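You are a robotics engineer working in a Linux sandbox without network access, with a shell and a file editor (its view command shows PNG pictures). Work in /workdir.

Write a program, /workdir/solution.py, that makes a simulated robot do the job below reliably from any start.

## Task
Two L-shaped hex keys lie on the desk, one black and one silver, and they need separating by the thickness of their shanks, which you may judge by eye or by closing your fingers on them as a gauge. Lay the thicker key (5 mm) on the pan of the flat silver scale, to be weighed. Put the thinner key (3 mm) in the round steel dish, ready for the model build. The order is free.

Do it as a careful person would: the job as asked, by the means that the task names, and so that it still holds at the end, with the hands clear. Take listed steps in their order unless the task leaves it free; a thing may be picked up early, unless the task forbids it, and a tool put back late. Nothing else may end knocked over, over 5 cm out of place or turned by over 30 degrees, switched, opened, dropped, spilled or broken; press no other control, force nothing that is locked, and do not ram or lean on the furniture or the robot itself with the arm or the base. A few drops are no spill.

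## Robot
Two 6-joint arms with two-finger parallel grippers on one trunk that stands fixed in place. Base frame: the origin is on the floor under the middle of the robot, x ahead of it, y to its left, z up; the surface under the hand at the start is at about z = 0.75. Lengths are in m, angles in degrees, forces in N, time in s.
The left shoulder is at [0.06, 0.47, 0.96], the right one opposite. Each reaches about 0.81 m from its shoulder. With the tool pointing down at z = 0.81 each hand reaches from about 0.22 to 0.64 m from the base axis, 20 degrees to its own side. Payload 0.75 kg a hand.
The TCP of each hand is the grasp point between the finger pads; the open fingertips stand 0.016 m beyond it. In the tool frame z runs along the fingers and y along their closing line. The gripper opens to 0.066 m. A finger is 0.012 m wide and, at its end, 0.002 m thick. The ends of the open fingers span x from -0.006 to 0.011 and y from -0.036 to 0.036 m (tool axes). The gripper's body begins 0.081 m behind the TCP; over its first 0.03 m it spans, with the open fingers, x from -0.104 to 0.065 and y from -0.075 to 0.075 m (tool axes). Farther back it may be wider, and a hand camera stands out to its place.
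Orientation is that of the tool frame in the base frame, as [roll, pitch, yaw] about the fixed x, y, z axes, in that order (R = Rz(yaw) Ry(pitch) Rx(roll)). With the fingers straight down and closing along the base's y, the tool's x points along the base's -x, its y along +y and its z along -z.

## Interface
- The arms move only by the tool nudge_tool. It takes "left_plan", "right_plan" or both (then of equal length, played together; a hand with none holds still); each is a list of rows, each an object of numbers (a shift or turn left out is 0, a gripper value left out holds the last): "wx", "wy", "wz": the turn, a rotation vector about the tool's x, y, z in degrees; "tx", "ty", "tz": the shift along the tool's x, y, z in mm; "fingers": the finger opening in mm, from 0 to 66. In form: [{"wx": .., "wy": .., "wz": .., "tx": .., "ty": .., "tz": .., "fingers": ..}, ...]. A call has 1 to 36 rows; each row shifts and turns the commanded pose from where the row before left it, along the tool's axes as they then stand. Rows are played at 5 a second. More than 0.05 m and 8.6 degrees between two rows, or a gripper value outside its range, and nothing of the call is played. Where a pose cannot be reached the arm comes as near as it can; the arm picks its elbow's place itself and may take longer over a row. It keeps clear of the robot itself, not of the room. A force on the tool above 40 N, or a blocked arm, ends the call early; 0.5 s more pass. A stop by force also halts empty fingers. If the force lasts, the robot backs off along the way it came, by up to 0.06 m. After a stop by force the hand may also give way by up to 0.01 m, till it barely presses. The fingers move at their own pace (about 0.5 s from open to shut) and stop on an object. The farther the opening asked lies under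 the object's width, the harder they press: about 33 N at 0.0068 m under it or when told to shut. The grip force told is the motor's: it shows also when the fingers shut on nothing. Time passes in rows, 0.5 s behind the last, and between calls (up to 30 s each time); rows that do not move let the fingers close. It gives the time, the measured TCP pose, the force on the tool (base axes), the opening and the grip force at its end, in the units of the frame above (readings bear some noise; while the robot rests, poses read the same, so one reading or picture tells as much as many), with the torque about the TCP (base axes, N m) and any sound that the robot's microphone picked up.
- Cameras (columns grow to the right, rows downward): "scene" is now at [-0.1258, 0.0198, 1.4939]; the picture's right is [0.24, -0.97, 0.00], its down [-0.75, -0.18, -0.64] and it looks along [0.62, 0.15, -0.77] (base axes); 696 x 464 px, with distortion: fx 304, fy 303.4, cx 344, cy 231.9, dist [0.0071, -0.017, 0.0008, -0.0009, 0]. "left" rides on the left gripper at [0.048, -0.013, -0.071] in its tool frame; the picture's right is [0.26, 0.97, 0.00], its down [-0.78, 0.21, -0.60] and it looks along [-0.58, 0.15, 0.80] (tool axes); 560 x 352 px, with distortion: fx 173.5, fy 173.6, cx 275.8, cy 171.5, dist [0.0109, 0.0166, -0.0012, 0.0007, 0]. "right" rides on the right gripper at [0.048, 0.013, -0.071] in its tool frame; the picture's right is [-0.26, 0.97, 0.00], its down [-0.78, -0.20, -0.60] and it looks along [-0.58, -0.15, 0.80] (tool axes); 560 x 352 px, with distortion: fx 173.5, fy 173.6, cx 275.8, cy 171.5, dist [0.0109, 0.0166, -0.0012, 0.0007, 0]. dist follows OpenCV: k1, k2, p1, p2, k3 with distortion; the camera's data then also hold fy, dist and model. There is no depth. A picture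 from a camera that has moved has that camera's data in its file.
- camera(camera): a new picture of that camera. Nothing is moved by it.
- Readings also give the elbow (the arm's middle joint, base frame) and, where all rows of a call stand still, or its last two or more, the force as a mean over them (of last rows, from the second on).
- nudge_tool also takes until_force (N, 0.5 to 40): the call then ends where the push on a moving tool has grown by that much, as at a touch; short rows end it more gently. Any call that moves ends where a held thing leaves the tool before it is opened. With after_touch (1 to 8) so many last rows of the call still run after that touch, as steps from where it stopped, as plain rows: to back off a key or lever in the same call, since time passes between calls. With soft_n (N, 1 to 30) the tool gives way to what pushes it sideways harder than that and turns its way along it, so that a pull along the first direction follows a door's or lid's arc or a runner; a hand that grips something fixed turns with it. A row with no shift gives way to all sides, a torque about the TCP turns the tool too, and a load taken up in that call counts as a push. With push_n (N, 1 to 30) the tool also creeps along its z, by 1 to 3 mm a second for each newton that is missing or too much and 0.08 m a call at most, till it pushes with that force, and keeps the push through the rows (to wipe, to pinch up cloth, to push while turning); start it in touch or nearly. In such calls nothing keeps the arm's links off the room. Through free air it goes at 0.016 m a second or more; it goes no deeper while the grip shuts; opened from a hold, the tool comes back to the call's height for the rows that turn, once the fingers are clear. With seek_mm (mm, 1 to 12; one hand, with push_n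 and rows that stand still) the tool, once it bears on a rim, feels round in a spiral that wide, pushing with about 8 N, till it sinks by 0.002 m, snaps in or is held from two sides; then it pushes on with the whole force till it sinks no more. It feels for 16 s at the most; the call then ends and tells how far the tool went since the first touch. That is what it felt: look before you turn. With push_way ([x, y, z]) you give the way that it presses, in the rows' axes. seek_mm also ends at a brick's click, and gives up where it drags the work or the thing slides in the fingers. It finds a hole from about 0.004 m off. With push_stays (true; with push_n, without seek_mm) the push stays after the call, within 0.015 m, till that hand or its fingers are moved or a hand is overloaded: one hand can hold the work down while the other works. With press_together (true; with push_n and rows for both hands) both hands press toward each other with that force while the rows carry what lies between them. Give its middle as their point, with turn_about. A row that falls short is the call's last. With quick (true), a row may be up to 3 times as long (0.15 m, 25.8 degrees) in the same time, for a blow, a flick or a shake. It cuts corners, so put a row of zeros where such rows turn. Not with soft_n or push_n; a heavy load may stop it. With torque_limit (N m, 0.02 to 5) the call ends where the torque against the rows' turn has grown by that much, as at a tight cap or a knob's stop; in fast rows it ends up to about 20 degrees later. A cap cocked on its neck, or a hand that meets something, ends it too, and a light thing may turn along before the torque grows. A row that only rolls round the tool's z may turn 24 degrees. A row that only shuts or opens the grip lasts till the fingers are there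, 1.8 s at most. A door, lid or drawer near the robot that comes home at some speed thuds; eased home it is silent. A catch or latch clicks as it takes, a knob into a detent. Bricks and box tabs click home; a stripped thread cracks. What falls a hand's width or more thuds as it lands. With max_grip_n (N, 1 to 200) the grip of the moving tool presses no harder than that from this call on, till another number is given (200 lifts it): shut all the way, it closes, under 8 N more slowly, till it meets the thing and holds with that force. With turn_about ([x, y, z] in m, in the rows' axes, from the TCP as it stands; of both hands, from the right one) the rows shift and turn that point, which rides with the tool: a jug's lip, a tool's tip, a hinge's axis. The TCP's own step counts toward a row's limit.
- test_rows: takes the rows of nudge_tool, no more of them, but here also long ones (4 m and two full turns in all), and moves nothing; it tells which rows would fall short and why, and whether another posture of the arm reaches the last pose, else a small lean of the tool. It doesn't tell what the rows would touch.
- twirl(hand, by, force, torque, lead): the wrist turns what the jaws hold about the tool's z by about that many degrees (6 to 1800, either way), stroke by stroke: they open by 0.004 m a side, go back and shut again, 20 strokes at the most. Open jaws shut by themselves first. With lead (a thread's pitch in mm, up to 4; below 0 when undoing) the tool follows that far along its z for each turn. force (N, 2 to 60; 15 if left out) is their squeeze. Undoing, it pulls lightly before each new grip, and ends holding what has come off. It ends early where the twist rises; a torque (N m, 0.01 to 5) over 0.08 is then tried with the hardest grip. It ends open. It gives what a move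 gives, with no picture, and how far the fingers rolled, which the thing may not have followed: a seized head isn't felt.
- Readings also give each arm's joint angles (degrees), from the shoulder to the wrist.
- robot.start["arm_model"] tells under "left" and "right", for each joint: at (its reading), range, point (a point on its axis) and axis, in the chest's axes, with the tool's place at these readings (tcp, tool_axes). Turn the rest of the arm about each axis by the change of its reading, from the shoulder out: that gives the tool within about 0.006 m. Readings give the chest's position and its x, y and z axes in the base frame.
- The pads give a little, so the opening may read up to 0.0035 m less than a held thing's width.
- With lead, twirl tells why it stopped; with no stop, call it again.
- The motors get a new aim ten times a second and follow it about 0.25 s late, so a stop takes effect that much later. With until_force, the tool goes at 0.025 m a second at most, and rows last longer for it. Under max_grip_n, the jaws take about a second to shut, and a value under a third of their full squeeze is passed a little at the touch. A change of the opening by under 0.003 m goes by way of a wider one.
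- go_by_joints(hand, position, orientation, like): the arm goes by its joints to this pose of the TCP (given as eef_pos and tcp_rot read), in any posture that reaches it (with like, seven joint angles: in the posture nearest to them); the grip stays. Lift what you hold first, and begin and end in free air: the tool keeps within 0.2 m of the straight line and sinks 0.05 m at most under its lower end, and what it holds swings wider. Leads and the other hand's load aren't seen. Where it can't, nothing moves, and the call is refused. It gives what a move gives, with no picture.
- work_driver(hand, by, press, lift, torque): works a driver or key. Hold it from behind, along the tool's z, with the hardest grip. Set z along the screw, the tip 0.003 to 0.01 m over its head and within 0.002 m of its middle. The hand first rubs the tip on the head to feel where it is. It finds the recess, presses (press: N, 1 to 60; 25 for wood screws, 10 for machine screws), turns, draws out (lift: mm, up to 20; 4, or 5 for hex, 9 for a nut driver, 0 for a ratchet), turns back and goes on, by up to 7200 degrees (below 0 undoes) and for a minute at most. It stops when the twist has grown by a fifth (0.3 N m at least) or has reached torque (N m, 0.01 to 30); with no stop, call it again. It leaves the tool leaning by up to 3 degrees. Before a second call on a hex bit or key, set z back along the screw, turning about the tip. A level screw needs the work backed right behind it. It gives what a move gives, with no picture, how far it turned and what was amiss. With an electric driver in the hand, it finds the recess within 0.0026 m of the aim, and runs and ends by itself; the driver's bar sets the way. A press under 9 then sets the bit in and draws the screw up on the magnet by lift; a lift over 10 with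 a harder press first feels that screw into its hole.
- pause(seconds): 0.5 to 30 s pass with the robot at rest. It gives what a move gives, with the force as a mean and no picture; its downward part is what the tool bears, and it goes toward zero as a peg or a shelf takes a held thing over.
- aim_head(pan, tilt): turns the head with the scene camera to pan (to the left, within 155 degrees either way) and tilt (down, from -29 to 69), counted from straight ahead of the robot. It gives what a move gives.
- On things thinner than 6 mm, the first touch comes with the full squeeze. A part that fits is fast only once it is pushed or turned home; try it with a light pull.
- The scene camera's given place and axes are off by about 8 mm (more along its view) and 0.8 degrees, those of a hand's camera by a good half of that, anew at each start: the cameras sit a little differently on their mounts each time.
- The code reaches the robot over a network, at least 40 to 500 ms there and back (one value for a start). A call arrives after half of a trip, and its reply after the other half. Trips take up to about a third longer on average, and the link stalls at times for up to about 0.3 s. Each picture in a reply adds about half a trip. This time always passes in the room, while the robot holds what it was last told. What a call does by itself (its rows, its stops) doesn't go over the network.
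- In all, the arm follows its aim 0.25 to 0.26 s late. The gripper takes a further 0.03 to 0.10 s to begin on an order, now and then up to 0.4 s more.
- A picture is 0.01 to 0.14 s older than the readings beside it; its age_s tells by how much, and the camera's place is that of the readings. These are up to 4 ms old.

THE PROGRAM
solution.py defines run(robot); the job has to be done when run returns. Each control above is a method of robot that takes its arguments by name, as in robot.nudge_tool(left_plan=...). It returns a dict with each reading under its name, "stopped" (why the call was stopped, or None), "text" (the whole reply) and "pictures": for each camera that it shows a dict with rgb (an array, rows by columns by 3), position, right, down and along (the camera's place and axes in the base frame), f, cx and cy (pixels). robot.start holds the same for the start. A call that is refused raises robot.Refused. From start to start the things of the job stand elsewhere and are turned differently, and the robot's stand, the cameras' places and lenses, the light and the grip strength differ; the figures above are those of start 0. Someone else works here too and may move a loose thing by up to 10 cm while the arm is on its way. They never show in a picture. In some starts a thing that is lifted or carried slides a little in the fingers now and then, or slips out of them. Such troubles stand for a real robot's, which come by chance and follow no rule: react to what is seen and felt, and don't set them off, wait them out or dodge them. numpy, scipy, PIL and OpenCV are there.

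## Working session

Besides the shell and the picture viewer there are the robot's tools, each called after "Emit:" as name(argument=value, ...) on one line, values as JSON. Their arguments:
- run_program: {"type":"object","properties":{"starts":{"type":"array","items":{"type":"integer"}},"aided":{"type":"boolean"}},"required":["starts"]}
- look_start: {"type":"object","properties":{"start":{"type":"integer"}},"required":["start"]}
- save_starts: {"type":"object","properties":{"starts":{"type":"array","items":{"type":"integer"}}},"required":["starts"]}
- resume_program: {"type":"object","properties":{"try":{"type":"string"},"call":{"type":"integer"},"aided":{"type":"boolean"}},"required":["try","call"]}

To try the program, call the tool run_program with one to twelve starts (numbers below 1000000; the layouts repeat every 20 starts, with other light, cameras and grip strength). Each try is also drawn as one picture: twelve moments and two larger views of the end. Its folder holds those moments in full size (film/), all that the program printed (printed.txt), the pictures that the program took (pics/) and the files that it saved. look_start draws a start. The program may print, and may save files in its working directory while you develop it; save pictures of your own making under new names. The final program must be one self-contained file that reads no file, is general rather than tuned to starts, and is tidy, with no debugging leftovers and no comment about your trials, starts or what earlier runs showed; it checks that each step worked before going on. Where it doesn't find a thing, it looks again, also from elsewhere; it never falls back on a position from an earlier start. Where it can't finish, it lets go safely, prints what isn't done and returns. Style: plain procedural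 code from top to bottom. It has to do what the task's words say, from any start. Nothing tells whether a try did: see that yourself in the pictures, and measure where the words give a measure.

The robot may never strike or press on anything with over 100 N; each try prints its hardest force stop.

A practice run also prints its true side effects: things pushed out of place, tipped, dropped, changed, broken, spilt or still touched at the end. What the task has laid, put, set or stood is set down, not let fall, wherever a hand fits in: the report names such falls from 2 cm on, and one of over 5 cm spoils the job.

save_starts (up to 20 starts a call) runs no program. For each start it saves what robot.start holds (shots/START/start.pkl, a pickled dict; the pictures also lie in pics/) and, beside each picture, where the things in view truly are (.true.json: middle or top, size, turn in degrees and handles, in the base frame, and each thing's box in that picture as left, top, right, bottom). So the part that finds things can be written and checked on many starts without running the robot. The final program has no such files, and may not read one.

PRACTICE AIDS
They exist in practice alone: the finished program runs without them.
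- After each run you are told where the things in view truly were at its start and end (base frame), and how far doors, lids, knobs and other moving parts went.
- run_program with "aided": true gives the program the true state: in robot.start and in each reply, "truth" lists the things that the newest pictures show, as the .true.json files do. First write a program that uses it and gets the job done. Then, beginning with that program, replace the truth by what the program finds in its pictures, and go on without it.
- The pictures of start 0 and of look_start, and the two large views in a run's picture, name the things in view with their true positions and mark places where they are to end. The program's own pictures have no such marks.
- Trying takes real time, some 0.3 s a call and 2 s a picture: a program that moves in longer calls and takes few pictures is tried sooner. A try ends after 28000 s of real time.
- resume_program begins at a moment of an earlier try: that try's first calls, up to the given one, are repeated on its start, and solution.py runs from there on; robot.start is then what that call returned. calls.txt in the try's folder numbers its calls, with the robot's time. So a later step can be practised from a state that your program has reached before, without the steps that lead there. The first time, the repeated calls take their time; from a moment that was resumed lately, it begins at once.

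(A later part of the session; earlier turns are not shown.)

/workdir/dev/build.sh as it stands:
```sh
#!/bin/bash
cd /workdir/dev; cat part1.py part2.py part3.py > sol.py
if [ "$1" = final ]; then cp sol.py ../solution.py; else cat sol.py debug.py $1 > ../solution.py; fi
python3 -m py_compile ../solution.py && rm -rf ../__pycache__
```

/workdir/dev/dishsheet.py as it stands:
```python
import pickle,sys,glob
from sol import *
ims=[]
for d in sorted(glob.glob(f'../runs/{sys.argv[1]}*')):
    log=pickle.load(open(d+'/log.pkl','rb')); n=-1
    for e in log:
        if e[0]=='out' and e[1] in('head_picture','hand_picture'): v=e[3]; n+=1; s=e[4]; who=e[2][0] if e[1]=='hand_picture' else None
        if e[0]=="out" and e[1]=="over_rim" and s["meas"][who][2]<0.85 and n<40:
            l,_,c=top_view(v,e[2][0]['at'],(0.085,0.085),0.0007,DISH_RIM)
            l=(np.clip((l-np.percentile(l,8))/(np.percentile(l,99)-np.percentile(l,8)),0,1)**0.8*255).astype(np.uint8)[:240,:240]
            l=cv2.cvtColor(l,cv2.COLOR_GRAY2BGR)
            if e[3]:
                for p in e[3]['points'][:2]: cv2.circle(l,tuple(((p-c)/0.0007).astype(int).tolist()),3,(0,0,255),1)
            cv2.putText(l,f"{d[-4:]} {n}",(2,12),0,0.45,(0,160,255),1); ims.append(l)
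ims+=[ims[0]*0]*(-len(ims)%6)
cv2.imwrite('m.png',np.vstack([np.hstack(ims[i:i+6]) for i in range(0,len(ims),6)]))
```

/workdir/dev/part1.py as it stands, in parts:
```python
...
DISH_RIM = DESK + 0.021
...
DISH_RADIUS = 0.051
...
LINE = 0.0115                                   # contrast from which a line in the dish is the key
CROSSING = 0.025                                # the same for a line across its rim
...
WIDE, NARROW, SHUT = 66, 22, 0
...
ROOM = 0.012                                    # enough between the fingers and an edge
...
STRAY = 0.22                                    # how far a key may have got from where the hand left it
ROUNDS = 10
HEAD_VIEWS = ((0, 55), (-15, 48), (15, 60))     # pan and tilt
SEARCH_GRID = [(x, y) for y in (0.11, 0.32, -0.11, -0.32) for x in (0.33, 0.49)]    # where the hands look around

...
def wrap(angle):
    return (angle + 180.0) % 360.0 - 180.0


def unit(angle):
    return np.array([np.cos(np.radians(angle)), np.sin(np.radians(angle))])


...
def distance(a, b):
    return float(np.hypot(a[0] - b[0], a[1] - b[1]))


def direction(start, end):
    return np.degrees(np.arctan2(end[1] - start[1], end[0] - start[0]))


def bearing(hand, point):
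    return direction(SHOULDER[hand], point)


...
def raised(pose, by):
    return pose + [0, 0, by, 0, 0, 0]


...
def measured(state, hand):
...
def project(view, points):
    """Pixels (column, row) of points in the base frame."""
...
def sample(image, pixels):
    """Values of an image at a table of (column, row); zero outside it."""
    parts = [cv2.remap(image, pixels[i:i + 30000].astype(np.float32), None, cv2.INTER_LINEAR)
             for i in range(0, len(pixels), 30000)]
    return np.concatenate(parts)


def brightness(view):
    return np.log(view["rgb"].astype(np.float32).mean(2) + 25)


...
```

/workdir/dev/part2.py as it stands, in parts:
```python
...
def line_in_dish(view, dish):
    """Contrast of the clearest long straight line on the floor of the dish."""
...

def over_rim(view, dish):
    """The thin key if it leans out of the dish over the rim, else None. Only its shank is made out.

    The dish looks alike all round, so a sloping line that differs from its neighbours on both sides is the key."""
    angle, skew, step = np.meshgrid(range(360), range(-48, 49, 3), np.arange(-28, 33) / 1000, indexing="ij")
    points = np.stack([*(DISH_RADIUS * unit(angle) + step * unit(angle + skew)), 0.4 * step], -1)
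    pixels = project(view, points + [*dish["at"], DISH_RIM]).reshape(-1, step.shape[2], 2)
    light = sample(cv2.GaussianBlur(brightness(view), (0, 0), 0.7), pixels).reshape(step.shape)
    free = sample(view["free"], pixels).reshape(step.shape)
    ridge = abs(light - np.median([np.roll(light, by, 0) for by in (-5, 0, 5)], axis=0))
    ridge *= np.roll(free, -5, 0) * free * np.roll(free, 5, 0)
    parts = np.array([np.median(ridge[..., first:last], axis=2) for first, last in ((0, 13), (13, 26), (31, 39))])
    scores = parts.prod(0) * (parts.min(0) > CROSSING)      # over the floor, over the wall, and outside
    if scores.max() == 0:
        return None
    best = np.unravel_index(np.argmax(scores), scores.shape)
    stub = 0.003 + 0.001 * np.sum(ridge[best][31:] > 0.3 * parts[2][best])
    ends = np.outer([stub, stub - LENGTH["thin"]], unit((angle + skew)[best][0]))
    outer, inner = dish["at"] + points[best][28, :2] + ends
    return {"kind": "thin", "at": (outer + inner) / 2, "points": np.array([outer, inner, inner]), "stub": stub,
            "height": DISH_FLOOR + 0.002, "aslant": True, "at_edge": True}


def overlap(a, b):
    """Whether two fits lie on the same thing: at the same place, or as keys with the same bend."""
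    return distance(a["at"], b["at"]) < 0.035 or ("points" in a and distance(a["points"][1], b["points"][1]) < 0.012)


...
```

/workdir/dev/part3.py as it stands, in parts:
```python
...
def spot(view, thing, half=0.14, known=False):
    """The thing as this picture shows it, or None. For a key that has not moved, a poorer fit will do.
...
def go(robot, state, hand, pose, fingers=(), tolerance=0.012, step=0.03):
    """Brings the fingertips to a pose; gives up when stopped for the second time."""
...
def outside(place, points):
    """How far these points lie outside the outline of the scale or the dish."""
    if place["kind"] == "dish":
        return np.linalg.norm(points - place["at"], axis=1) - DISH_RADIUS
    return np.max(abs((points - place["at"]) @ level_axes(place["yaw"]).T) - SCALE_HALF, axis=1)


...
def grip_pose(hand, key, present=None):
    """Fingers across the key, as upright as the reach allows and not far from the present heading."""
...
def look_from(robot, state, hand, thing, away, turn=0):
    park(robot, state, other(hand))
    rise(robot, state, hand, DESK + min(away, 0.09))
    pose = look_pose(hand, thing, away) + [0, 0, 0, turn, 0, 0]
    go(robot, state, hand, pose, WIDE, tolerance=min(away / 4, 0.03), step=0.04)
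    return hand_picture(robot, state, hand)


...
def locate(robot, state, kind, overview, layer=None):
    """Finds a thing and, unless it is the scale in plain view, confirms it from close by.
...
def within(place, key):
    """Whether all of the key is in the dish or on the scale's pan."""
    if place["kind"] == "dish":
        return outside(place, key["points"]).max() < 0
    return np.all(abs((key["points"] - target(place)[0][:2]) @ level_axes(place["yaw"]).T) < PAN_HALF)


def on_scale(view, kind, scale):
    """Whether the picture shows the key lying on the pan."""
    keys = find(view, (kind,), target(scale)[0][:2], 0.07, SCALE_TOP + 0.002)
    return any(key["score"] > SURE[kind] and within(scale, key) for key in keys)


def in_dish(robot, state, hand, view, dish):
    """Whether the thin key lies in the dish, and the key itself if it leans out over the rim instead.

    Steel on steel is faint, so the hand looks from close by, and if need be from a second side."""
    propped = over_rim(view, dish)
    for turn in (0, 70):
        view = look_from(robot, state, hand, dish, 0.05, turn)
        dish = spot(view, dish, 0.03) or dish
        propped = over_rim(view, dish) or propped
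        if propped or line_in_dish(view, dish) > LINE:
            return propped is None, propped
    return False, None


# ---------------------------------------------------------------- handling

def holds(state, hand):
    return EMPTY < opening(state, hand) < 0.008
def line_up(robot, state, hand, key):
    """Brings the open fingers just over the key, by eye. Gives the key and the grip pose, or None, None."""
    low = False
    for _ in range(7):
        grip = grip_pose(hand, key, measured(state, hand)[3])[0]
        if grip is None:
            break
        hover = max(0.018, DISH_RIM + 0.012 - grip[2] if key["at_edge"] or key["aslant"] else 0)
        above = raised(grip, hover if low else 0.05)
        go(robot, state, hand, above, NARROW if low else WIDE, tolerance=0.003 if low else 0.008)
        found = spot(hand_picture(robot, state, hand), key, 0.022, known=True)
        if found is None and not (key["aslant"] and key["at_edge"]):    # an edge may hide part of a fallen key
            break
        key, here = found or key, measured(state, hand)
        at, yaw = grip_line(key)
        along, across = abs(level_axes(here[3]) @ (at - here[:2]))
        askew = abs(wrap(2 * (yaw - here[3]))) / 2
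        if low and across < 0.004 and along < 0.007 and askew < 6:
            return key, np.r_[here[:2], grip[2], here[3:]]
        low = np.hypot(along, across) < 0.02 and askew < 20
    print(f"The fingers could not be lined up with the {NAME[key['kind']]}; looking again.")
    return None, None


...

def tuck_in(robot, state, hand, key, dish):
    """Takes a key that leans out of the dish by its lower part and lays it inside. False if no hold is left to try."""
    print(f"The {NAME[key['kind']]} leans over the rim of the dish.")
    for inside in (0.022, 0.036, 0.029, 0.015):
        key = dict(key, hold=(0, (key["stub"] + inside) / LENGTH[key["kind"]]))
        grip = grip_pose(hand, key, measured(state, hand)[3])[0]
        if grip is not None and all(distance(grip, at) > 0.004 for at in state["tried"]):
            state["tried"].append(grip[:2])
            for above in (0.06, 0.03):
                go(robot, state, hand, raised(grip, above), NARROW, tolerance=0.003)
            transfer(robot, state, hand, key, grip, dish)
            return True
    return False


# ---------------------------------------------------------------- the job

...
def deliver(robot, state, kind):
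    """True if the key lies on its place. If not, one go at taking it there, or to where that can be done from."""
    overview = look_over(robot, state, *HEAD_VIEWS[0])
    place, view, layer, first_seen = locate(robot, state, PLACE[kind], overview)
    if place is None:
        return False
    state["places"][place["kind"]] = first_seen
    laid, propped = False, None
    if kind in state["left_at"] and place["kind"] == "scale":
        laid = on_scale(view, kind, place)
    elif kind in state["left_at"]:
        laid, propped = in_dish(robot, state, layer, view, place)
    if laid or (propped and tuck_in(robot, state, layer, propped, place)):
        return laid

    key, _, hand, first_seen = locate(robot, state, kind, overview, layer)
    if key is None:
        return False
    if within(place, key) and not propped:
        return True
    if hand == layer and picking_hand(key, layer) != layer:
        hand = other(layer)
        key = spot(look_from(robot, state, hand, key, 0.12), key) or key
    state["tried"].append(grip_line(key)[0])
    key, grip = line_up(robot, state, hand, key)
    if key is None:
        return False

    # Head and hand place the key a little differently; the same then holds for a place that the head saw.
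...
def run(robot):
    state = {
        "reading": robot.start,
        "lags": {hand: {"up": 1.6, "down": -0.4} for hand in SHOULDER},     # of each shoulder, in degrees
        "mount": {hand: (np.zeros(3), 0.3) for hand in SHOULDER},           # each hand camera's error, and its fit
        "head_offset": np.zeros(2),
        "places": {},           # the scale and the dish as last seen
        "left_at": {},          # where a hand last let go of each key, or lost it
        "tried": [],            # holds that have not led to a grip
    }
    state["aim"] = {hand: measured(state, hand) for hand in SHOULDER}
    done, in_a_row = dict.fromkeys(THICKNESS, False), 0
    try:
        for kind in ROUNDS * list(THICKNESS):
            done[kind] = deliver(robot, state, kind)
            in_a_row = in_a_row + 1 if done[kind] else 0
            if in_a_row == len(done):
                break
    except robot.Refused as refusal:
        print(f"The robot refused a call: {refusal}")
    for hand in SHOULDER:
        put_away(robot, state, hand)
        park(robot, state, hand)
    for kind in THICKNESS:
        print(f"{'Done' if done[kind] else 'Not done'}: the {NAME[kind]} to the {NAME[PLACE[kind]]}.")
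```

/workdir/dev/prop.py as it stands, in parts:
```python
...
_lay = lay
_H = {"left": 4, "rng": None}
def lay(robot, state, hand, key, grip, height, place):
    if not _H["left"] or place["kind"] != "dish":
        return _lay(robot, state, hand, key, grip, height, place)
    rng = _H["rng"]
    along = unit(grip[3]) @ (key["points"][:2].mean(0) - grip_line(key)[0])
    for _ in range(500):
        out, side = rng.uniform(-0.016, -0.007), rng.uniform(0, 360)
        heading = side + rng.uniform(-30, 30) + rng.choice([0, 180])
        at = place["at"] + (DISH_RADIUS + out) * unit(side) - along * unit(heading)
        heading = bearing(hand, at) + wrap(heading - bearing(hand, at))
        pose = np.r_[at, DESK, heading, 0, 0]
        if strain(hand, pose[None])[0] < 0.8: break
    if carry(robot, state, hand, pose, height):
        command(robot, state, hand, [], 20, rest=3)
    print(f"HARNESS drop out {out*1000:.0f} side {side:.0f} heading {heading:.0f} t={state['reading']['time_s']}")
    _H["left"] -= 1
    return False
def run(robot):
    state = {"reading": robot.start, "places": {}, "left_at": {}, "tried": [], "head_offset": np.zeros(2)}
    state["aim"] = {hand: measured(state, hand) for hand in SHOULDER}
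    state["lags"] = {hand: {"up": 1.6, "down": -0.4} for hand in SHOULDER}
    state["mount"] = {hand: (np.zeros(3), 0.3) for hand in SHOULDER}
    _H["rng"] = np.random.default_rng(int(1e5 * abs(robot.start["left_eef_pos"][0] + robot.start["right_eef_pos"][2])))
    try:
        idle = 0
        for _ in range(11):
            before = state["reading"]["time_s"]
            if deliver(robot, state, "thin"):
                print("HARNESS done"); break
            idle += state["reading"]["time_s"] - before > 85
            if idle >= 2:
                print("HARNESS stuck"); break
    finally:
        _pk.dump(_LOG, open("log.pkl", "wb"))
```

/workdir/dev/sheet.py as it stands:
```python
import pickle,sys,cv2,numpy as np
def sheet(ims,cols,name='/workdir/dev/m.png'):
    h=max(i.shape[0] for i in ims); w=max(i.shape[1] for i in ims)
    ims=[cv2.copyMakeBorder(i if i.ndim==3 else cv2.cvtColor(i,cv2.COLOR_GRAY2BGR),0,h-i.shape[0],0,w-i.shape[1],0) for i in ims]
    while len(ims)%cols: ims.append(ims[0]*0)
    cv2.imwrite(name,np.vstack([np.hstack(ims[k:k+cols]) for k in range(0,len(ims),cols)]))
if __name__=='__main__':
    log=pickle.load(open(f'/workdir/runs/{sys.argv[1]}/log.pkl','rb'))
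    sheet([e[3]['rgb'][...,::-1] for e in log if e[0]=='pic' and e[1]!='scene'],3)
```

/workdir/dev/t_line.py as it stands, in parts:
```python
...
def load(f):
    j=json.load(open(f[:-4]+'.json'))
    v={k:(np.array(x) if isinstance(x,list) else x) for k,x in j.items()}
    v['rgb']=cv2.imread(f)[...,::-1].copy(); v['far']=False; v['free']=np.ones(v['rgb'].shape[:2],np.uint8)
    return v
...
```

```bash
cd /workdir && f=$(find shots -name '*scene*.true.json' | head -1) && python3 -c "
import json,sys
j=json.load(open('$f')); print(json.dumps(j)[:1200])"
```

```text
{"time_s": 0.0, "things": [{"name": "5 mm black hex key", "centre": [0.37, -0.019, 0.752], "size": [0.095, 0.036, 0.005], "yaw": 147.0, "tilt": 0, "foot_top_z": [0.75, 0.755], "handles": [[0.386, -0.012, 0.752]], "box": [402, 269, 430, 303]}, {"name": "parts scale pan", "top": [0.558, 0.12, 0.768], "size": [0.146, 0.14], "yaw": -90.0}, {"name": "3 mm silver hex key", "centre": [0.384, -0.189, 0.751], "size": [0.065, 0.023, 0.003], "yaw": -161.0, "tilt": 0, "foot_top_z": [0.75, 0.753], "box": [489, 285, 499, 311]}, {"name": "steel parts dish", "centre": [0.537, -0.137, 0.76], "size": [0.104, 0.101, 0.021], "yaw": -121.0, "tilt": 0, "foot_top_z": [0.75, 0.771], "box": [456, 221, 500, 256]}, {"name": "hub carrier", "centre": [0.568, -0.414, 0.766], "size": [0.02, 0.046, 0.033], "yaw": -70.0, "tilt": 0, "foot_top_z": [0.75, 0.783], "box": [587, 246, 602, 262]}, {"name": "drive shaft", "centre": [0.628, -0.34, 0.753], "size": [0.064, 0.01, 0.006], "yaw": -94.0, "tilt": 0, "foot_top_z": [0.75, 0.756], "box": [545, 226, 572, 234]}, {"name": "drive shaft", "centre": [0.65, -0.34, 0.753], "size": [0.064, 0.01, 0.006], "yaw": -84.0, "tilt": 0, "foot_top_z": [0.75, 0.756], "box": [545, 221, 5
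```

```bash
cd /workdir && python3 - <<'E'
import json,glob,numpy as np,collections
seen=set(); best=collections.defaultdict(list)
for d in sorted(glob.glob('shots/*')):
    s=int(d.split('/')[-1])
    if s%20 in seen: continue
    th=[]
    for f in glob.glob(d+'/**/*.true.json',recursive=True):
        th+=json.load(open(f))['things']
    ds=[t for t in th if 'dish' in t['name']]
    if not ds: continue
    seen.add(s%20)
    for t in th:
        if 'dish' in t['name']: continue
        p=t.get('centre',t.get('top'))
        if p is None: continue
        best[t['name']].append((round(float(np.hypot(*(np.array(p[:2])-ds[0]['centre'][:2]))),3),t.get('size')))
print(len(seen))
for n,v in best.items(): print(n,len(v),sorted(v,key=lambda a:a[0])[0])
E
```

```text
20
5 mm black hex key 60 (0.18, [0.095, 0.036, 0.005])
parts scale pan 60 (0.17, [0.146, 0.14])
3 mm silver hex key 60 (0.094, [0.065, 0.023, 0.003])
parts scale tare button 60 (0.114, None)
parts scale 60 (0.166, [0.17, 0.22, 0.018])
hub carrier 51 (0.172, [0.02, 0.046, 0.033])
drive shaft 60 (0.134, [0.064, 0.01, 0.006])
small screwdriver 36 (0.426, [0.148, 0.019, 0.017])
steel washer 54 (0.026, [0.011, 0.013, 0.001])
gearbox cover 15 (0.184, [0.083, 0.106, 0.022])
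right suspension arm 3 (0.386, None)
model rear wing 15 (0.268, [0.11, 0.052, 0.062])
white cap 6 (0.411, [0.009, 0.01, 0.017])
thread lock tube 12 (0.396, [0.022, 0.014, 0.07])
model shock absorber 15 (0.379, [0.014, 0.035, 0.014])
tester knob 12 (0.382, None)
art brush 12 (0.559, [0.18, 0.009, 0.01])
drive cup 6 (0.357, [0.012, 0.012, 0.018])
shock absorber rod 6 (0.382, None)
tester switch 3 (0.368, None)
```

```bash
cd /workdir/dev && python3 - <<'E'
import re
p2=open('part2.py').read()
old=p2[p2.index('def over_rim'):p2.index('def overlap')]
new='''def over_rim(view, dish):
    """Where a key that leans out of the dish crosses the rim and where it ends outside, or None.

    The dish looks alike all round, so a sloping line that differs from its neighbours on both sides is the key."""
    angle, skew, step = np.meshgrid(range(360), range(-48, 49, 3), np.arange(-28, 33) / 1000, indexing="ij")
    points = np.stack([*(DISH_RADIUS * unit(angle) + step * unit(angle + skew)), 0.4 * step], -1)
    points += [*dish["at"], DISH_RIM]
    pixels = project(view, points).reshape(-1, step.shape[2], 2)
    light = sample(cv2.GaussianBlur(brightness(view), (0, 0), 0.7), pixels).reshape(step.shape)
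    free = sample(view["free"], pixels).reshape(step.shape)
    ridge = abs(light - np.median([np.roll(light, by, 0) for by in (-5, 0, 5)], axis=0))
    ridge *= np.roll(free, -5, 0) * free * np.roll(free, 5, 0)
    parts = np.array([np.median(ridge[..., first:last], axis=2) for first, last in ((0, 13), (13, 26), (31, 39))])
    scores = parts.prod(0) * (parts.min(0) > CROSSING)      # over the floor, over the wall, and outside
    if scores.max() == 0:
        return None
    best = np.unravel_index(np.argmax(scores), scores.shape)
    return points[best][[28, 31 + np.sum(ridge[best][32:] > 0.3 * parts[2][best])], :2]


'''
open('part2.py','w').write(p2.replace(old,new))
p3=open('part3.py').read()
old=p3[p3.index('def in_dish'):p3.index('# ---------------------------------------------------------------- handling')]
new='''def in_dish(robot, state, hand, view, dish):
    """Whether the thin key lies in the dish, and the piece that sticks out if it leans over the rim instead.

    Steel on steel is faint, so the hand looks from close by, and if need be from a second side."""
    stub = over_rim(view, dish)
    for turn in (0, 70):
        view = look_from(robot, state, hand, dish, 0.05, turn)
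        dish = spot(view, dish, 0.03) or dish
        nearer = over_rim(view, dish)
        if nearer is not None or stub is not None:
            return False, stub if nearer is None else nearer
        if line_in_dish(view, dish) > LINE:
            return True, None
    return False, None


'''
p3=p3.replace(old,new)
old=p3[p3.index('def tuck_in'):p3.index('# ---------------------------------------------------------------- the job')]
new='''def push_in(robot, state, hand, stub):
    """Slides a key that leans over the rim into the dish, with the back of the shut fingers. False if there is no room."""
    print("The thin key leans over the rim of the dish.")
    outward = direction(*stub)
    rim = {"kind": "thin", "points": stub[0] + np.outer([0, 1], unit(outward + 90)), "hold": (0, 0),
           "height": DISH_RIM - 0.006}
    goal, start = grip_pose(hand, rim, measured(state, hand)[3])[0], stub[1] + 0.025 * unit(outward)
    scale = state["places"].get("scale")
    if goal is None or (scale and outside(scale, start[None])[0] < ROOM):
        return False
    for above in (0.05, 0.025, 0):
        go(robot, state, hand, raised(np.r_[start, goal[2:]], above), SHUT, tolerance=0.003)
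    go(robot, state, hand, goal + [*(0.003 * unit(outward)), 0, 0, 0, 0], tolerance=0.003, step=0.004)
    go(robot, state, hand, raised(np.r_[start, goal[2:]], 0.03))
    return True


'''
p3=p3.replace(old,new)
old=p3[p3.index('    laid, propped = False, None'):p3.index('    if hand == layer and picking_hand')]
new='''    laid, stub = False, None
    if kind in state["left_at"] and place["kind"] == "scale":
        laid = on_scale(view, kind, place)
    elif kind in state["left_at"]:
        laid, stub = in_dish(robot, state, layer, view, place)
    if stub is not None and state["pushes"] < PUSHES:
        state["pushes"] += 1
        push_in(robot, state, layer, stub)
    if laid or stub is not None:
        return laid

    key, _, hand, first_seen = locate(robot, state, kind, overview, layer)
    if key is None:
        return False
    if within(place, key):
        return True
'''
p3=p3.replace(old,new)
p3=p3.replace('''        "tried": [],            # holds that have not led to a grip
''','''        "tried": [],            # holds that have not led to a grip
        "pushes": 0,
''')
open('part3.py','w').write(p3)
p1=open('part1.py').read()
p1=p1.replace("ROUNDS = 10\n","ROUNDS = 10\nPUSHES = 3                                      # on a key that leans out of the dish\n")
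open('part1.py','w').write(p1)
E
sed -i 's/tuck_in/push_in/' debug.py
python3 - <<'E'
s=open('/workdir/dev/prop.py').read()
s=s.replace('"tried": [],','"tried": [], "pushes": 0,')
s=s.replace('out, side = rng.uniform(-0.016, -0.007), rng.uniform(0, 360)\n        heading = side + rng.uniform(-30, 30) + rng.choice([0, 180])',
 'out, side = rng.uniform(-0.022, -0.008), rng.uniform(0, 360)\n        toward_bend = direction(*key["points"][:2])\n        heading = side + rng.uniform(-30, 30) + 180 + (0 if abs(wrap(toward_bend - grip[3])) < 90 else 180)\n        if abs(wrap(heading - bearing(hand, place["at"]))) > 140: continue')
s=s.replace('"left": 4','"left": 3').replace('range(11)','range(7)')
open('/workdir/dev/prop.py','w').write(s)
E
cat prop.py | head -24; ./build.sh prop.py
```

```text
# ---- development harness: drops the thin key across the rim of the dish, again and again
_lay = lay
_H = {"left": 3, "rng": None}
def lay(robot, state, hand, key, grip, height, place):
    if not _H["left"] or place["kind"] != "dish":
        return _lay(robot, state, hand, key, grip, height, place)
    rng = _H["rng"]
    along = unit(grip[3]) @ (key["points"][:2].mean(0) - grip_line(key)[0])
    for _ in range(500):
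        out, side = rng.uniform(-0.022, -0.008), rng.uniform(0, 360)
        toward_bend = direction(*key["points"][:2])
        heading = side + rng.uniform(-30, 30) + 180 + (0 if abs(wrap(toward_bend - grip[3])) < 90 else 180)
        if abs(wrap(heading - bearing(hand, place["at"]))) > 140: continue
        at = place["at"] + (DISH_RADIUS + out) * unit(side) - along * unit(heading)
        heading = bearing(hand, at) + wrap(heading - bearing(hand, at))
        pose = np.r_[at, DESK, heading, 0, 0]
        if strain(hand, pose[None])[0] < 0.8: break
    if carry(robot, state, hand, pose, height):
        command(robot, state, hand, [], 20, rest=3)
    print(f"HARNESS drop out {out*1000:.0f} side {side:.0f} heading {heading:.0f} t={state['reading']['time_s']}")
    _H["left"] -= 1
    return False
def run(robot):
```

Emit:
run_program(starts=[2300,2303,2306,2310,2315,2317])

```text
start 2300: the program ran to its end; ended at 91 s after 66 calls; force stops 0; side effects: none; picture: runs/039_start2300/film.png
truly, at the start (base frame, m): 5 mm black hex key middle [0.356, 0.022, 0.752], turned -27.0 degrees; parts scale pan top [0.608, 0.12, 0.768], turned -90.0 degrees; 3 mm silver hex key middle [0.486, -0.108, 0.751], turned -175.0 degrees; steel parts dish middle [0.584, -0.245, 0.76], turned -78.0 degrees; parts scale tare button middle [0.504, 0.065, 0.769], slid to -0.0 (shut 0.0, open 0.002); parts scale middle [0.59, 0.12, 0.759], turned -90.0 degrees
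truly, at the end (base frame, m): 5 mm black hex key middle [0.356, 0.022, 0.752], turned -27.0 degrees; parts scale pan top [0.608, 0.12, 0.768], turned -90.0 degrees; 3 mm silver hex key middle [0.566, -0.226, 0.764], turned 85.0 degrees; steel parts dish middle [0.584, -0.245, 0.76], turned -78.0 degrees; steel washer middle [0.576, -0.22, 0.755], turned -38.0 degrees; steel washer middle [0.597, -0.22, 0.755], turned -78.0 degrees; drive shaft middle [0.678, -0.34, 0.753], turned -94.0 degrees; wheel nut middle [0.615, -0.415, 0.78], turned -70.0 degrees; hub carrier middle [0.618, -0.414, 0.766], turned -70.0 degrees; wheel nut middle [0.615, -0.46, 0.78], turned -120.0 degrees; hub carrier middle [0.617, -0.462, 0.766], turned -120.0 degrees; model rear wing middle [0.79, -0.35, 0.781], turned -6.0 degrees; gearbox cover middle [0.788, -0.132, 0.761], turned 176.0 degrees; tester switch middle [0.69, -0.49, 0.78], slid to 0.0 (shut 0.0, open 0.01); model shock absorber middle [0.617, -0.515, 0.757], turned -90.0 degrees; shock absorber rod middle [0.642, -0.515, 0.757], slid to -0.0 (shut 0.0, open 0.011)
truly, parts that move: parts scale tare button slides from 0 (shut) to 2 (open) mm: -0 at the start, -0 to -0 on the way, -0 at the end; tester knob turns from 0 (shut) to 135 (open) degrees: 45 at the start, 45 to 45 on the way, 45 at the end; tester switch slides from 0 (shut) to 10 (open) mm: 0 at the start, 0 to 0 on the way, 0 at the end; shock absorber rod slides from 0 (shut) to 11 (open) mm: -0 at the start, -0 to -0 on the way, -0 at the end; right suspension arm turns from 0 (shut) to 22 (open) degrees: -0 at the start, -0 to -0 on the way, -0 at the end
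Holding the thin key; the fingers read 2.1 mm.
HARNESS drop out -21 side 139 heading -47 t=50.4
The thin key leans over the rim of the dish.
HARNESS done

start 2303: the program ran to its end; ended at 75 s after 55 calls; force stops 0; side effects: none; picture: runs/039_start2303/film.png
truly, at the start (base frame, m): 5 mm black hex key middle [0.37, -0.019, 0.752], turned 147.0 degrees; parts scale pan top [0.558, 0.12, 0.768], turned -90.0 degrees; 3 mm silver hex key middle [0.384, -0.189, 0.751], turned -161.0 degrees; steel parts dish middle [0.537, -0.137, 0.76], turned -121.0 degrees; parts scale tare button middle [0.454, 0.065, 0.769], slid to -0.0 (shut 0.0, open 0.002); parts scale middle [0.54, 0.12, 0.759], turned -90.0 degrees; hub carrier middle [0.568, -0.414, 0.766], turned -70.0 degrees; drive shaft middle [0.628, -0.34, 0.753], turned -94.0 degrees; small screwdriver middle [0.636, 0.364, 0.758], turned 7.0 degrees; drive shaft middle [0.65, -0.34, 0.753], turned -84.0 degrees; hub carrier middle [0.567, -0.462, 0.766], turned -120.0 degrees
truly, at the end (base frame, m): 5 mm black hex key middle [0.37, -0.019, 0.752], turned 147.0 degrees; parts scale pan top [0.558, 0.12, 0.768], turned -90.0 degrees; 3 mm silver hex key middle [0.539, -0.156, 0.764], turned -127.0 degrees; steel parts dish middle [0.539, -0.134, 0.76], turned -121.0 degrees; steel washer middle [0.55, -0.11, 0.755], turned -81.0 degrees; steel washer middle [0.566, -0.124, 0.755], turned -121.0 degrees; gearbox cover middle [0.738, -0.132, 0.761], turned 176.0 degrees; parts scale tare button middle [0.454, 0.065, 0.769], slid to -0.0 (shut 0.0, open 0.002); drive shaft middle [0.628, -0.34, 0.753], turned -94.0 degrees; drive shaft middle [0.65, -0.34, 0.753], turned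 -84.0 degrees; parts scale middle [0.54, 0.12, 0.759], turned -90.0 degrees; hub carrier middle [0.568, -0.414, 0.766], turned -70.0 degrees; model rear wing middle [0.74, -0.35, 0.781], turned -6.0 degrees; hub carrier middle [0.567, -0.462, 0.766], turned -120.0 degrees; right suspension arm middle [0.842, 0.069, 0.779], turned to -0.0 degrees (shut 0.0, open 22.0); model car chassis middle [0.893, -0.121, 0.766], turned -179.0 degrees
truly, parts that move: parts scale tare button slides from 0 (shut) to 2 (open) mm: -0 at the start, -0 to -0 on the way, -0 at the end; tester knob turns from 0 (shut) to 135 (open) degrees: 45 at the start, 45 to 45 on the way, 45 at the end; right suspension arm turns from 0 (shut) to 22 (open) degrees: -0 at the start, -0 to -0 on the way, -0 at the end; shock absorber rod slides from 0 (shut) to 11 (open) mm: -0 at the start, -0 to -0 on the way, -0 at the end; tester switch slides from 0 (shut) to 10 (open) mm: 0 at the start, 0 to 0 on the way, 0 at the end
Holding the thin key; the fingers read 2.0 mm.
HARNESS drop out -11 side 272 heading 98 t=38.1
The thin key leans over the rim of the dish.
HARNESS done

start 2306: the program ran to its end; ended at 96 s after 72 calls; force stops 0; side effects: none; picture: runs/039_start2306/film.png
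truly, at the start (base frame, m): 5 mm black hex key middle [0.33, -0.026, 0.752], turned -99.0 degrees; parts scale pan top [0.508, 0.07, 0.768], turned -90.0 degrees; 3 mm silver hex key middle [0.376, -0.181, 0.751], turned 71.0 degrees; steel parts dish middle [0.504, -0.169, 0.76], turned -109.0 degrees; parts scale tare button middle [0.404, 0.015, 0.769], slid to -0.0 (shut 0.0, open 0.002); parts scale middle [0.49, 0.07, 0.759], turned -90.0 degrees; hub carrier middle [0.518, -0.464, 0.766], turned -70.0 degrees; drive shaft middle [0.578, -0.39, 0.753], turned -94.0 degrees; drive shaft middle [0.6, -0.39, 0.753], turned -84.0 degrees; hub carrier middle [0.517, -0.512, 0.766], turned -120.0 degrees; small screwdriver middle [0.585, 0.314, 0.758], turned 7.0 degrees; model shock absorber middle [0.516, -0.565, 0.757], turned -90.0 degrees; model rear wing middle [0.69, -0.4, 0.781], turned -6.0 degrees; gearbox cover middle [0.688, -0.182, 0.761], turned 176.0 degrees; tester knob middle [0.62, -0.545, 0.782], turned to 45.0 degrees (shut 0.0, open 135.0); model shock absorber middle [0.516, -0.6, 0.757], turned -90.0 degrees
truly, at the end (base frame, m): 5 mm black hex key middle [0.33, -0.026, 0.752], turned -99.0 degrees; parts scale pan top [0.508, 0.07, 0.768], turned -90.0 degrees; 3 mm silver hex key middle [0.48, -0.191, 0.765], turned -86.0 degrees; steel parts dish middle [0.504, -0.169, 0.76], turned -109.0 degrees; steel washer middle [0.528, -0.154, 0.755], turned -109.0 degrees; steel washer middle [0.509, -0.143, 0.755], turned -69.0 degrees; gearbox cover middle [0.688, -0.182, 0.761], turned 176.0 degrees; parts scale tare button middle [0.404, 0.015, 0.769], slid to -0.0 (shut 0.0, open 0.002); drive shaft middle [0.578, -0.39, 0.753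], turned -94.0 degrees; drive shaft middle [0.6, -0.39, 0.753], turned -84.0 degrees; parts scale middle [0.49, 0.07, 0.759], turned -90.0 degrees; model rear wing middle [0.69, -0.4, 0.781], turned -6.0 degrees; hub carrier middle [0.518, -0.464, 0.766], turned -70.0 degrees; hub carrier middle [0.517, -0.512, 0.766], turned -120.0 degrees; right suspension arm middle [0.792, 0.019, 0.779], turned to -0.0 degrees (shut 0.0, open 22.0); model car chassis middle [0.843, -0.171, 0.766], turned -179.0 degrees
truly, parts that move: parts scale tare button slides from 0 (shut) to 2 (open) mm: -0 at the start, -0 to -0 on the way, -0 at the end; tester knob turns from 0 (shut) to 135 (open) degrees: 45 at the start, 45 to 45 on the way, 45 at the end; right suspension arm turns from 0 (shut) to 22 (open) degrees: -0 at the start, -0 to -0 on the way, -0 at the end; shock absorber rod slides from 0 (shut) to 11 (open) mm: -0 at the start, -0 to -0 on the way, -0 at the end
Holding the thin key; the fingers read 2.0 mm.
HARNESS drop out -18 side 247 heading -103 t=44.4
The thin key leans over the rim of the dish.
The thin key leans over the rim of the dish.
HARNESS done

start 2310: the program ran to its end; ended at 102 s after 79 calls; force stops 0; side effects: none; picture: runs/039_start2310/film.png
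truly, at the start (base frame, m): 5 mm black hex key middle [0.326, -0.023, 0.752], turned -90.0 degrees; parts scale pan top [0.479, -0.239, 0.768], turned -135.0 degrees; 3 mm silver hex key middle [0.257, -0.279, 0.751], turned -51.0 degrees; steel parts dish middle [0.262, -0.432, 0.76], turned -179.0 degrees; steel washer middle [0.285, -0.45, 0.755], turned -179.0 degrees; steel washer middle [0.288, -0.429, 0.755], turned -139.0 degrees; gearbox cover middle [0.429, -0.544, 0.761], turned 131.0 degrees; parts scale tare button middle [0.367, -0.204, 0.769], slid to -0.0 (shut 0.0, open 0.002); drive shaft middle [0.204, -0.614, 0.753], turned -139.0 degrees; drive shaft middle [0.219, -0.629, 0.753], turned -129.0 degrees; model rear wing middle [0.276, -0.7, 0.781], turned -51.0 degrees; parts scale middle [0.467, -0.226, 0.759], turned -135.0 degrees; model car chassis middle [0.546, -0.646, 0.766], turned 136.0 degrees; right suspension arm middle [0.645, -0.476, 0.779], turned to -0.0 degrees (shut 0.0, open 22.0); nine volt battery middle [0.17, -0.776, 0.778], turned -135.0 degrees; tester knob middle [0.124, -0.753, 0.782], turned to 45.0 degrees (shut 0.0, open 135.0)
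truly, at the end (base frame, m): 5 mm black hex key middle [0.326, -0.023, 0.752], turned -90.0 degrees; parts scale pan top [0.479, -0.239, 0.768], turned -135.0 degrees; 3 mm silver hex key middle [0.277, -0.451, 0.765], turned -23.0 degrees; steel parts dish middle [0.262, -0.432, 0.76], turned -179.0 degrees; steel washer middle [0.288, -0.429, 0.755], turned -139.0 degrees; steel washer middle [0.285, -0.45, 0.755], turned -179.0 degrees; drive shaft middle [0.204, -0.614, 0.753], turned -139.0 degrees; gearbox cover middle [0.429, -0.544, 0.761], turned 131.0 degrees; drive shaft middle [0.219, -0.629, 0.753], turned -129.0 degrees; parts scale tare button middle [0.367, -0.204, 0.769], slid to -0.0 (shut 0.0, open 0.002); parts scale middle [0.467, -0.226, 0.759], turned -135.0 degrees; model rear wing middle [0.276, -0.7, 0.781], turned -51.0 degrees; tester switch middle [0.106, -0.728, 0.78], slid to 0.0 (shut 0.0, open 0.01); model shock absorber middle [0.037, -0.694, 0.757], turned -135.0 degrees; tester knob middle [0.124, -0.753, 0.782], turned to 45.0 degrees (shut 0.0, open 135.0); shock absorber rod middle [0.055, -0.712, 0.757], slid to -0.0 (shut 0.0, open 0.011)
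truly, parts that move: parts scale tare button slides from 0 (shut) to 2 (open) mm: -0 at the start, -0 to -0 on the way, -0 at the end; right suspension arm turns from 0 (shut) to 22 (open) degrees: -0 at the start, -0 to -0 on the way, -0 at the end; tester knob turns from 0 (shut) to 135 (open) degrees: 45 at the start, 45 to 45 on the way, 45 at the end; crown gear turns from 0 (shut) to 360 (open) degrees: -0 at the start, -0 to -0 on the way, -0 at the end; shock absorber rod slides from 0 (shut) to 11 (open) mm: -0 at the start, -0 to -0 on the way, -0 at the end; pinion shaft turns from 0 (shut) to 360 (open) degrees: -0 at the start, -0 to -0 on the way, -0 at the end; tester switch slides from 0 (shut) to 10 (open) mm: 0 at the start, 0 to 0 on the way, 0 at the end
Holding the thin key; the fingers read 1.7 mm.
The key slipped from the fingers.
HARNESS drop out -11 side 294 heading 142 t=38.2
Holding the thin key; the fingers read 2.1 mm.
HARNESS drop out -9 side 301 heading -54 t=92.3
HARNESS done

start 2315: the program ran to its end; ended at 88 s after 57 calls; force stops 0; side effects: none; picture: runs/039_start2315/film.png
truly, at the start (base frame, m): 5 mm black hex key middle [0.272, 0.199, 0.752], turned 156.0 degrees; parts scale pan top [0.508, 0.12, 0.768], turned -90.0 degrees; 3 mm silver hex key middle [0.451, -0.082, 0.751], turned -60.0 degrees; steel parts dish middle [0.551, -0.129, 0.76], turned -111.0 degrees; parts scale tare button middle [0.404, 0.065, 0.769], slid to -0.0 (shut 0.0, open 0.002); parts scale middle [0.49, 0.12, 0.759], turned -90.0 degrees; small screwdriver middle [0.585, 0.364, 0.758], turned 7.0 degrees; thread lock tube middle [0.679, 0.288, 0.756], turned 39.0 degrees; steel washer middle [0.557,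 -0.104, 0.755], turned -71.0 degrees; steel washer middle [0.576, -0.115, 0.755], turned -111.0 degrees
truly, at the end (base frame, m): 5 mm black hex key middle [0.272, 0.199, 0.752], turned 156.0 degrees; parts scale pan top [0.508, 0.12, 0.768], turned -90.0 degrees; 3 mm silver hex key middle [0.528, -0.139, 0.764], turned 159.0 degrees; steel parts dish middle [0.551, -0.129, 0.76], turned -111.0 degrees; steel washer middle [0.558, -0.104, 0.755], turned -71.0 degrees; steel washer middle [0.576, -0.115, 0.755], turned -111.0 degrees; gearbox cover middle [0.688, -0.132, 0.761], turned 176.0 degrees; drive shaft middle [0.578, -0.34, 0.753], turned -94.0 degrees; drive shaft middle [0.6, -0.34, 0.753], turned -84.0 degrees; model rear wing middle [0.69, -0.35, 0.781], turned -6.0 degrees; parts scale tare button middle [0.404, 0.065, 0.769], slid to -0.0 (shut 0.0, open 0.002); hub carrier middle [0.518, -0.414, 0.766], turned -70.0 degrees; parts scale middle [0.49, 0.12, 0.759], turned -90.0 degrees; hub carrier middle [0.517, -0.461, 0.766], turned -120.0 degrees; model car chassis middle [0.843, -0.121, 0.766], turned -179.0 degrees; right suspension arm middle [0.792, 0.069, 0.779], turned to -0.0 degrees (shut 0.0, open 22.0)
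truly, parts that move: parts scale tare button slides from 0 (shut) to 2 (open) mm: -0 at the start, -0 to -0 on the way, -0 at the end; shock absorber rod slides from 0 (shut) to 11 (open) mm: -0 at the start, -0 to -0 on the way, -0 at the end; tester switch slides from 0 (shut) to 10 (open) mm: 0 at the start, 0 to 0 on the way, 0 at the end; tester knob turns from 0 (shut) to 135 (open) degrees: 45 at the start, 45 to 45 on the way, 45 at the end; right suspension arm turns from 0 (shut) to 22 (open) degrees: -0 at the start, -0 to -0 on the way, -0 at the end
Holding the thin key; the fingers read 2.2 mm.
HARNESS drop out -12 side 176 heading -4 t=49.1
The thin key leans over the rim of the dish.
HARNESS done

start 2317: the program ran to its end; ended at 99 s after 57 calls; force stops 0; side effects: none; picture: runs/039_start2317/film.png
truly, at the start (base frame, m): 5 mm black hex key middle [0.327, 0.079, 0.752], turned -86.0 degrees; parts scale pan top [0.558, 0.12, 0.768], turned -90.0 degrees; 3 mm silver hex key middle [0.418, -0.201, 0.751], turned -108.0 degrees; steel parts dish middle [0.505, -0.129, 0.76], turned -74.0 degrees; steel washer middle [0.495, -0.105, 0.755], turned -34.0 degrees; parts scale tare button middle [0.454, 0.065, 0.769], slid to -0.0 (shut 0.0, open 0.002); drive shaft middle [0.628, -0.34, 0.753], turned -94.0 degrees; hub carrier middle [0.568, -0.414, 0.766], turned -70.0 degrees; parts scale middle [0.54, 0.12, 0.759], turned -90.0 degrees; drive shaft middle [0.65, -0.34, 0.753], turned -84.0 degrees; hub carrier middle [0.567, -0.462, 0.766], turned -120.0 degrees; gearbox cover middle [0.738, -0.132, 0.761], turned 176.0 degrees
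truly, at the end (base frame, m): 5 mm black hex key middle [0.327, 0.079, 0.752], turned -86.0 degrees; parts scale pan top [0.558, 0.12, 0.768], turned -90.0 degrees; 3 mm silver hex key middle [0.506, -0.11, 0.764], turned 121.0 degrees; steel parts dish middle [0.506, -0.131, 0.76], turned -73.0 degrees; steel washer middle [0.517, -0.105, 0.755], turned -73.0 degrees; steel washer middle [0.495, -0.107, 0.755], turned -33.0 degrees; parts scale tare button middle [0.454, 0.065, 0.769], slid to -0.0 (shut 0.0, open 0.002); gearbox cover middle [0.738, -0.132, 0.761], turned 176.0 degrees; drive shaft middle [0.628, -0.34, 0.753], turned -94.0 degrees; parts scale middle [0.54, 0.12, 0.759], turned -90.0 degrees; drive shaft middle [0.65, -0.34, 0.753], turned -84.0 degrees; hub carrier middle [0.568, -0.414, 0.766], turned -70.0 degrees; model rear wing middle [0.74, -0.35, 0.781], turned -6.0 degrees; hub carrier middle [0.567, -0.462, 0.766], turned -120.0 degrees; small screwdriver middle [0.636, 0.364, 0.758], turned 7.0 degrees; right suspension arm middle [0.842, 0.069, 0.779], turned to -0.0 degrees (shut 0.0, open 22.0)
truly, parts that move: parts scale tare button slides from 0 (shut) to 2 (open) mm: -0 at the start, -0 to -0 on the way, -0 at the end; tester knob turns from 0 (shut) to 135 (open) degrees: 45 at the start, 45 to 45 on the way, 45 at the end; right suspension arm turns from 0 (shut) to 22 (open) degrees: -0 at the start, -0 to -0 on the way, -0 at the end
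Holding the thin key; the fingers read 2.0 mm.
HARNESS drop out -13 side 138 heading -69 t=54.0
The thin key leans over the rim of the dish.
HARNESS done
```

```bash
cd /workdir/dev && sed -i "s/if e\[3\]:/if e[3] is not None:/; s/e\[3\]\['points'\]\[:2\]/e[3]/" dishsheet.py && python3 dishsheet.py 039 && python3 show.py 039_start2315 1 - 55 90 2>&1 | cut -c1-220 | head -40
```

```text
  pic5 deliver head | dish 0.32 (551,-137) 90
  pic6 deliver right [ 526.7 -154.   888.9   34. ] | dish 0.50 (555,-144) 98
Traceback (most recent call last):
  File "/workdir/dev/show.py", line 40, in <module>
    ims=show(sys.argv[1],int(sys.argv[2]) if len(sys.argv)>2 else 1,*map(float,sys.argv[4:6]))
  File "/workdir/dev/show.py", line 34, in show
    elif name=='over_rim': P('  over_rim',out and (out['points'][:2]*1000).round().tolist())
                                          ^^^^^^^^^^^^^^^^^^^^^^^^^^^^^^^^^^^^^^^^^^^^^^^^^
ValueError: The truth value of an array with more than one element is ambiguous. Use a.any() or a.all()
```

View /workdir/dev/m.png

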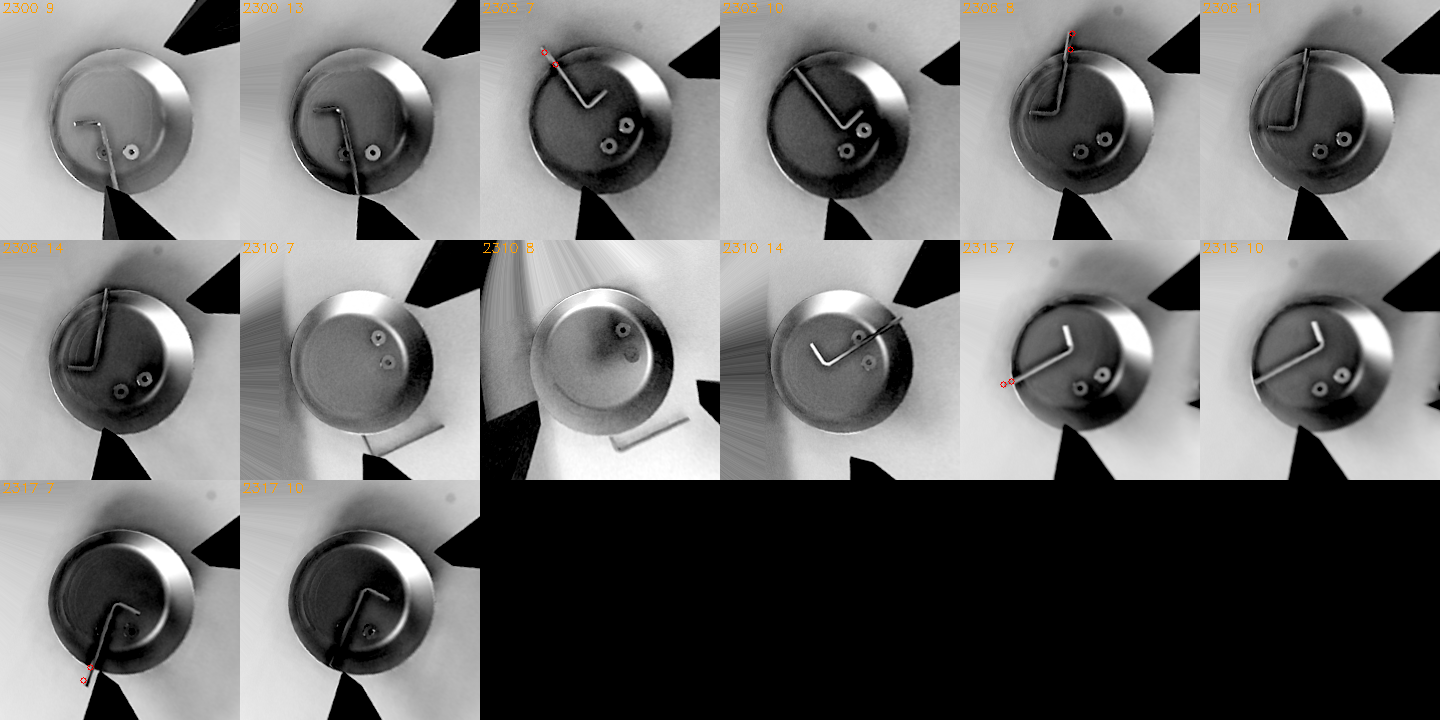

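```bash
cd /workdir/dev && python3 - <<'E'
p3=open('part3.py').read()
old=p3[p3.index('def push_in'):p3.index('# ---------------------------------------------------------------- the job')]
new='''def push_in(robot, state, hand, stub):
    """Slides a key that leans out of the dish inside, with the back of the shut fingers: up to the rim, then over it."""
    outward = direction(*stub)
    rim = {"kind": "thin", "points": stub[0] + np.outer([0, 1], unit(outward + 90)), "hold": (0, 0), "height": DISH_RIM}
    pose, scale = grip_pose(hand, rim, measured(state, hand)[3])[0], state["places"].get("scale")
    start = distance(*stub) + 0.025
    if pose is None or (scale and outside(scale, pose[None, :2] + start * unit(outward))[0] < ROOM):
        return
    for out, up in ((start, 0.045), (start, 0.02), (start, -0.005), (0.006, -0.005), (-0.016, 0.01)):
        station = pose + [*(out * unit(outward)), up, 0, 0, 0]
        go(robot, state, hand, station, SHUT, tolerance=0.003, step=0.03 if out == start else 0.004)


'''
p3=p3.replace(old,new)
p3=p3.replace('''        state["pushes"] += 1
''','''        print("The thin key leans over the rim of the dish; pushing it in.")
        state["pushes"] += 1
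''')
open('part3.py','w').write(p3)
p1=open('part1.py').read()
open('part1.py','w').write(p1.replace("PUSHES = 3","PUSHES = 2"))
s=open('show.py').read()
s=s.replace("out and (out['points'][:2]*1000).round().tolist()","None if out is None else (out*1000).round().tolist()")
open('show.py','w').write(s)
E
./build.sh prop.py
```

```text
(no output)
```

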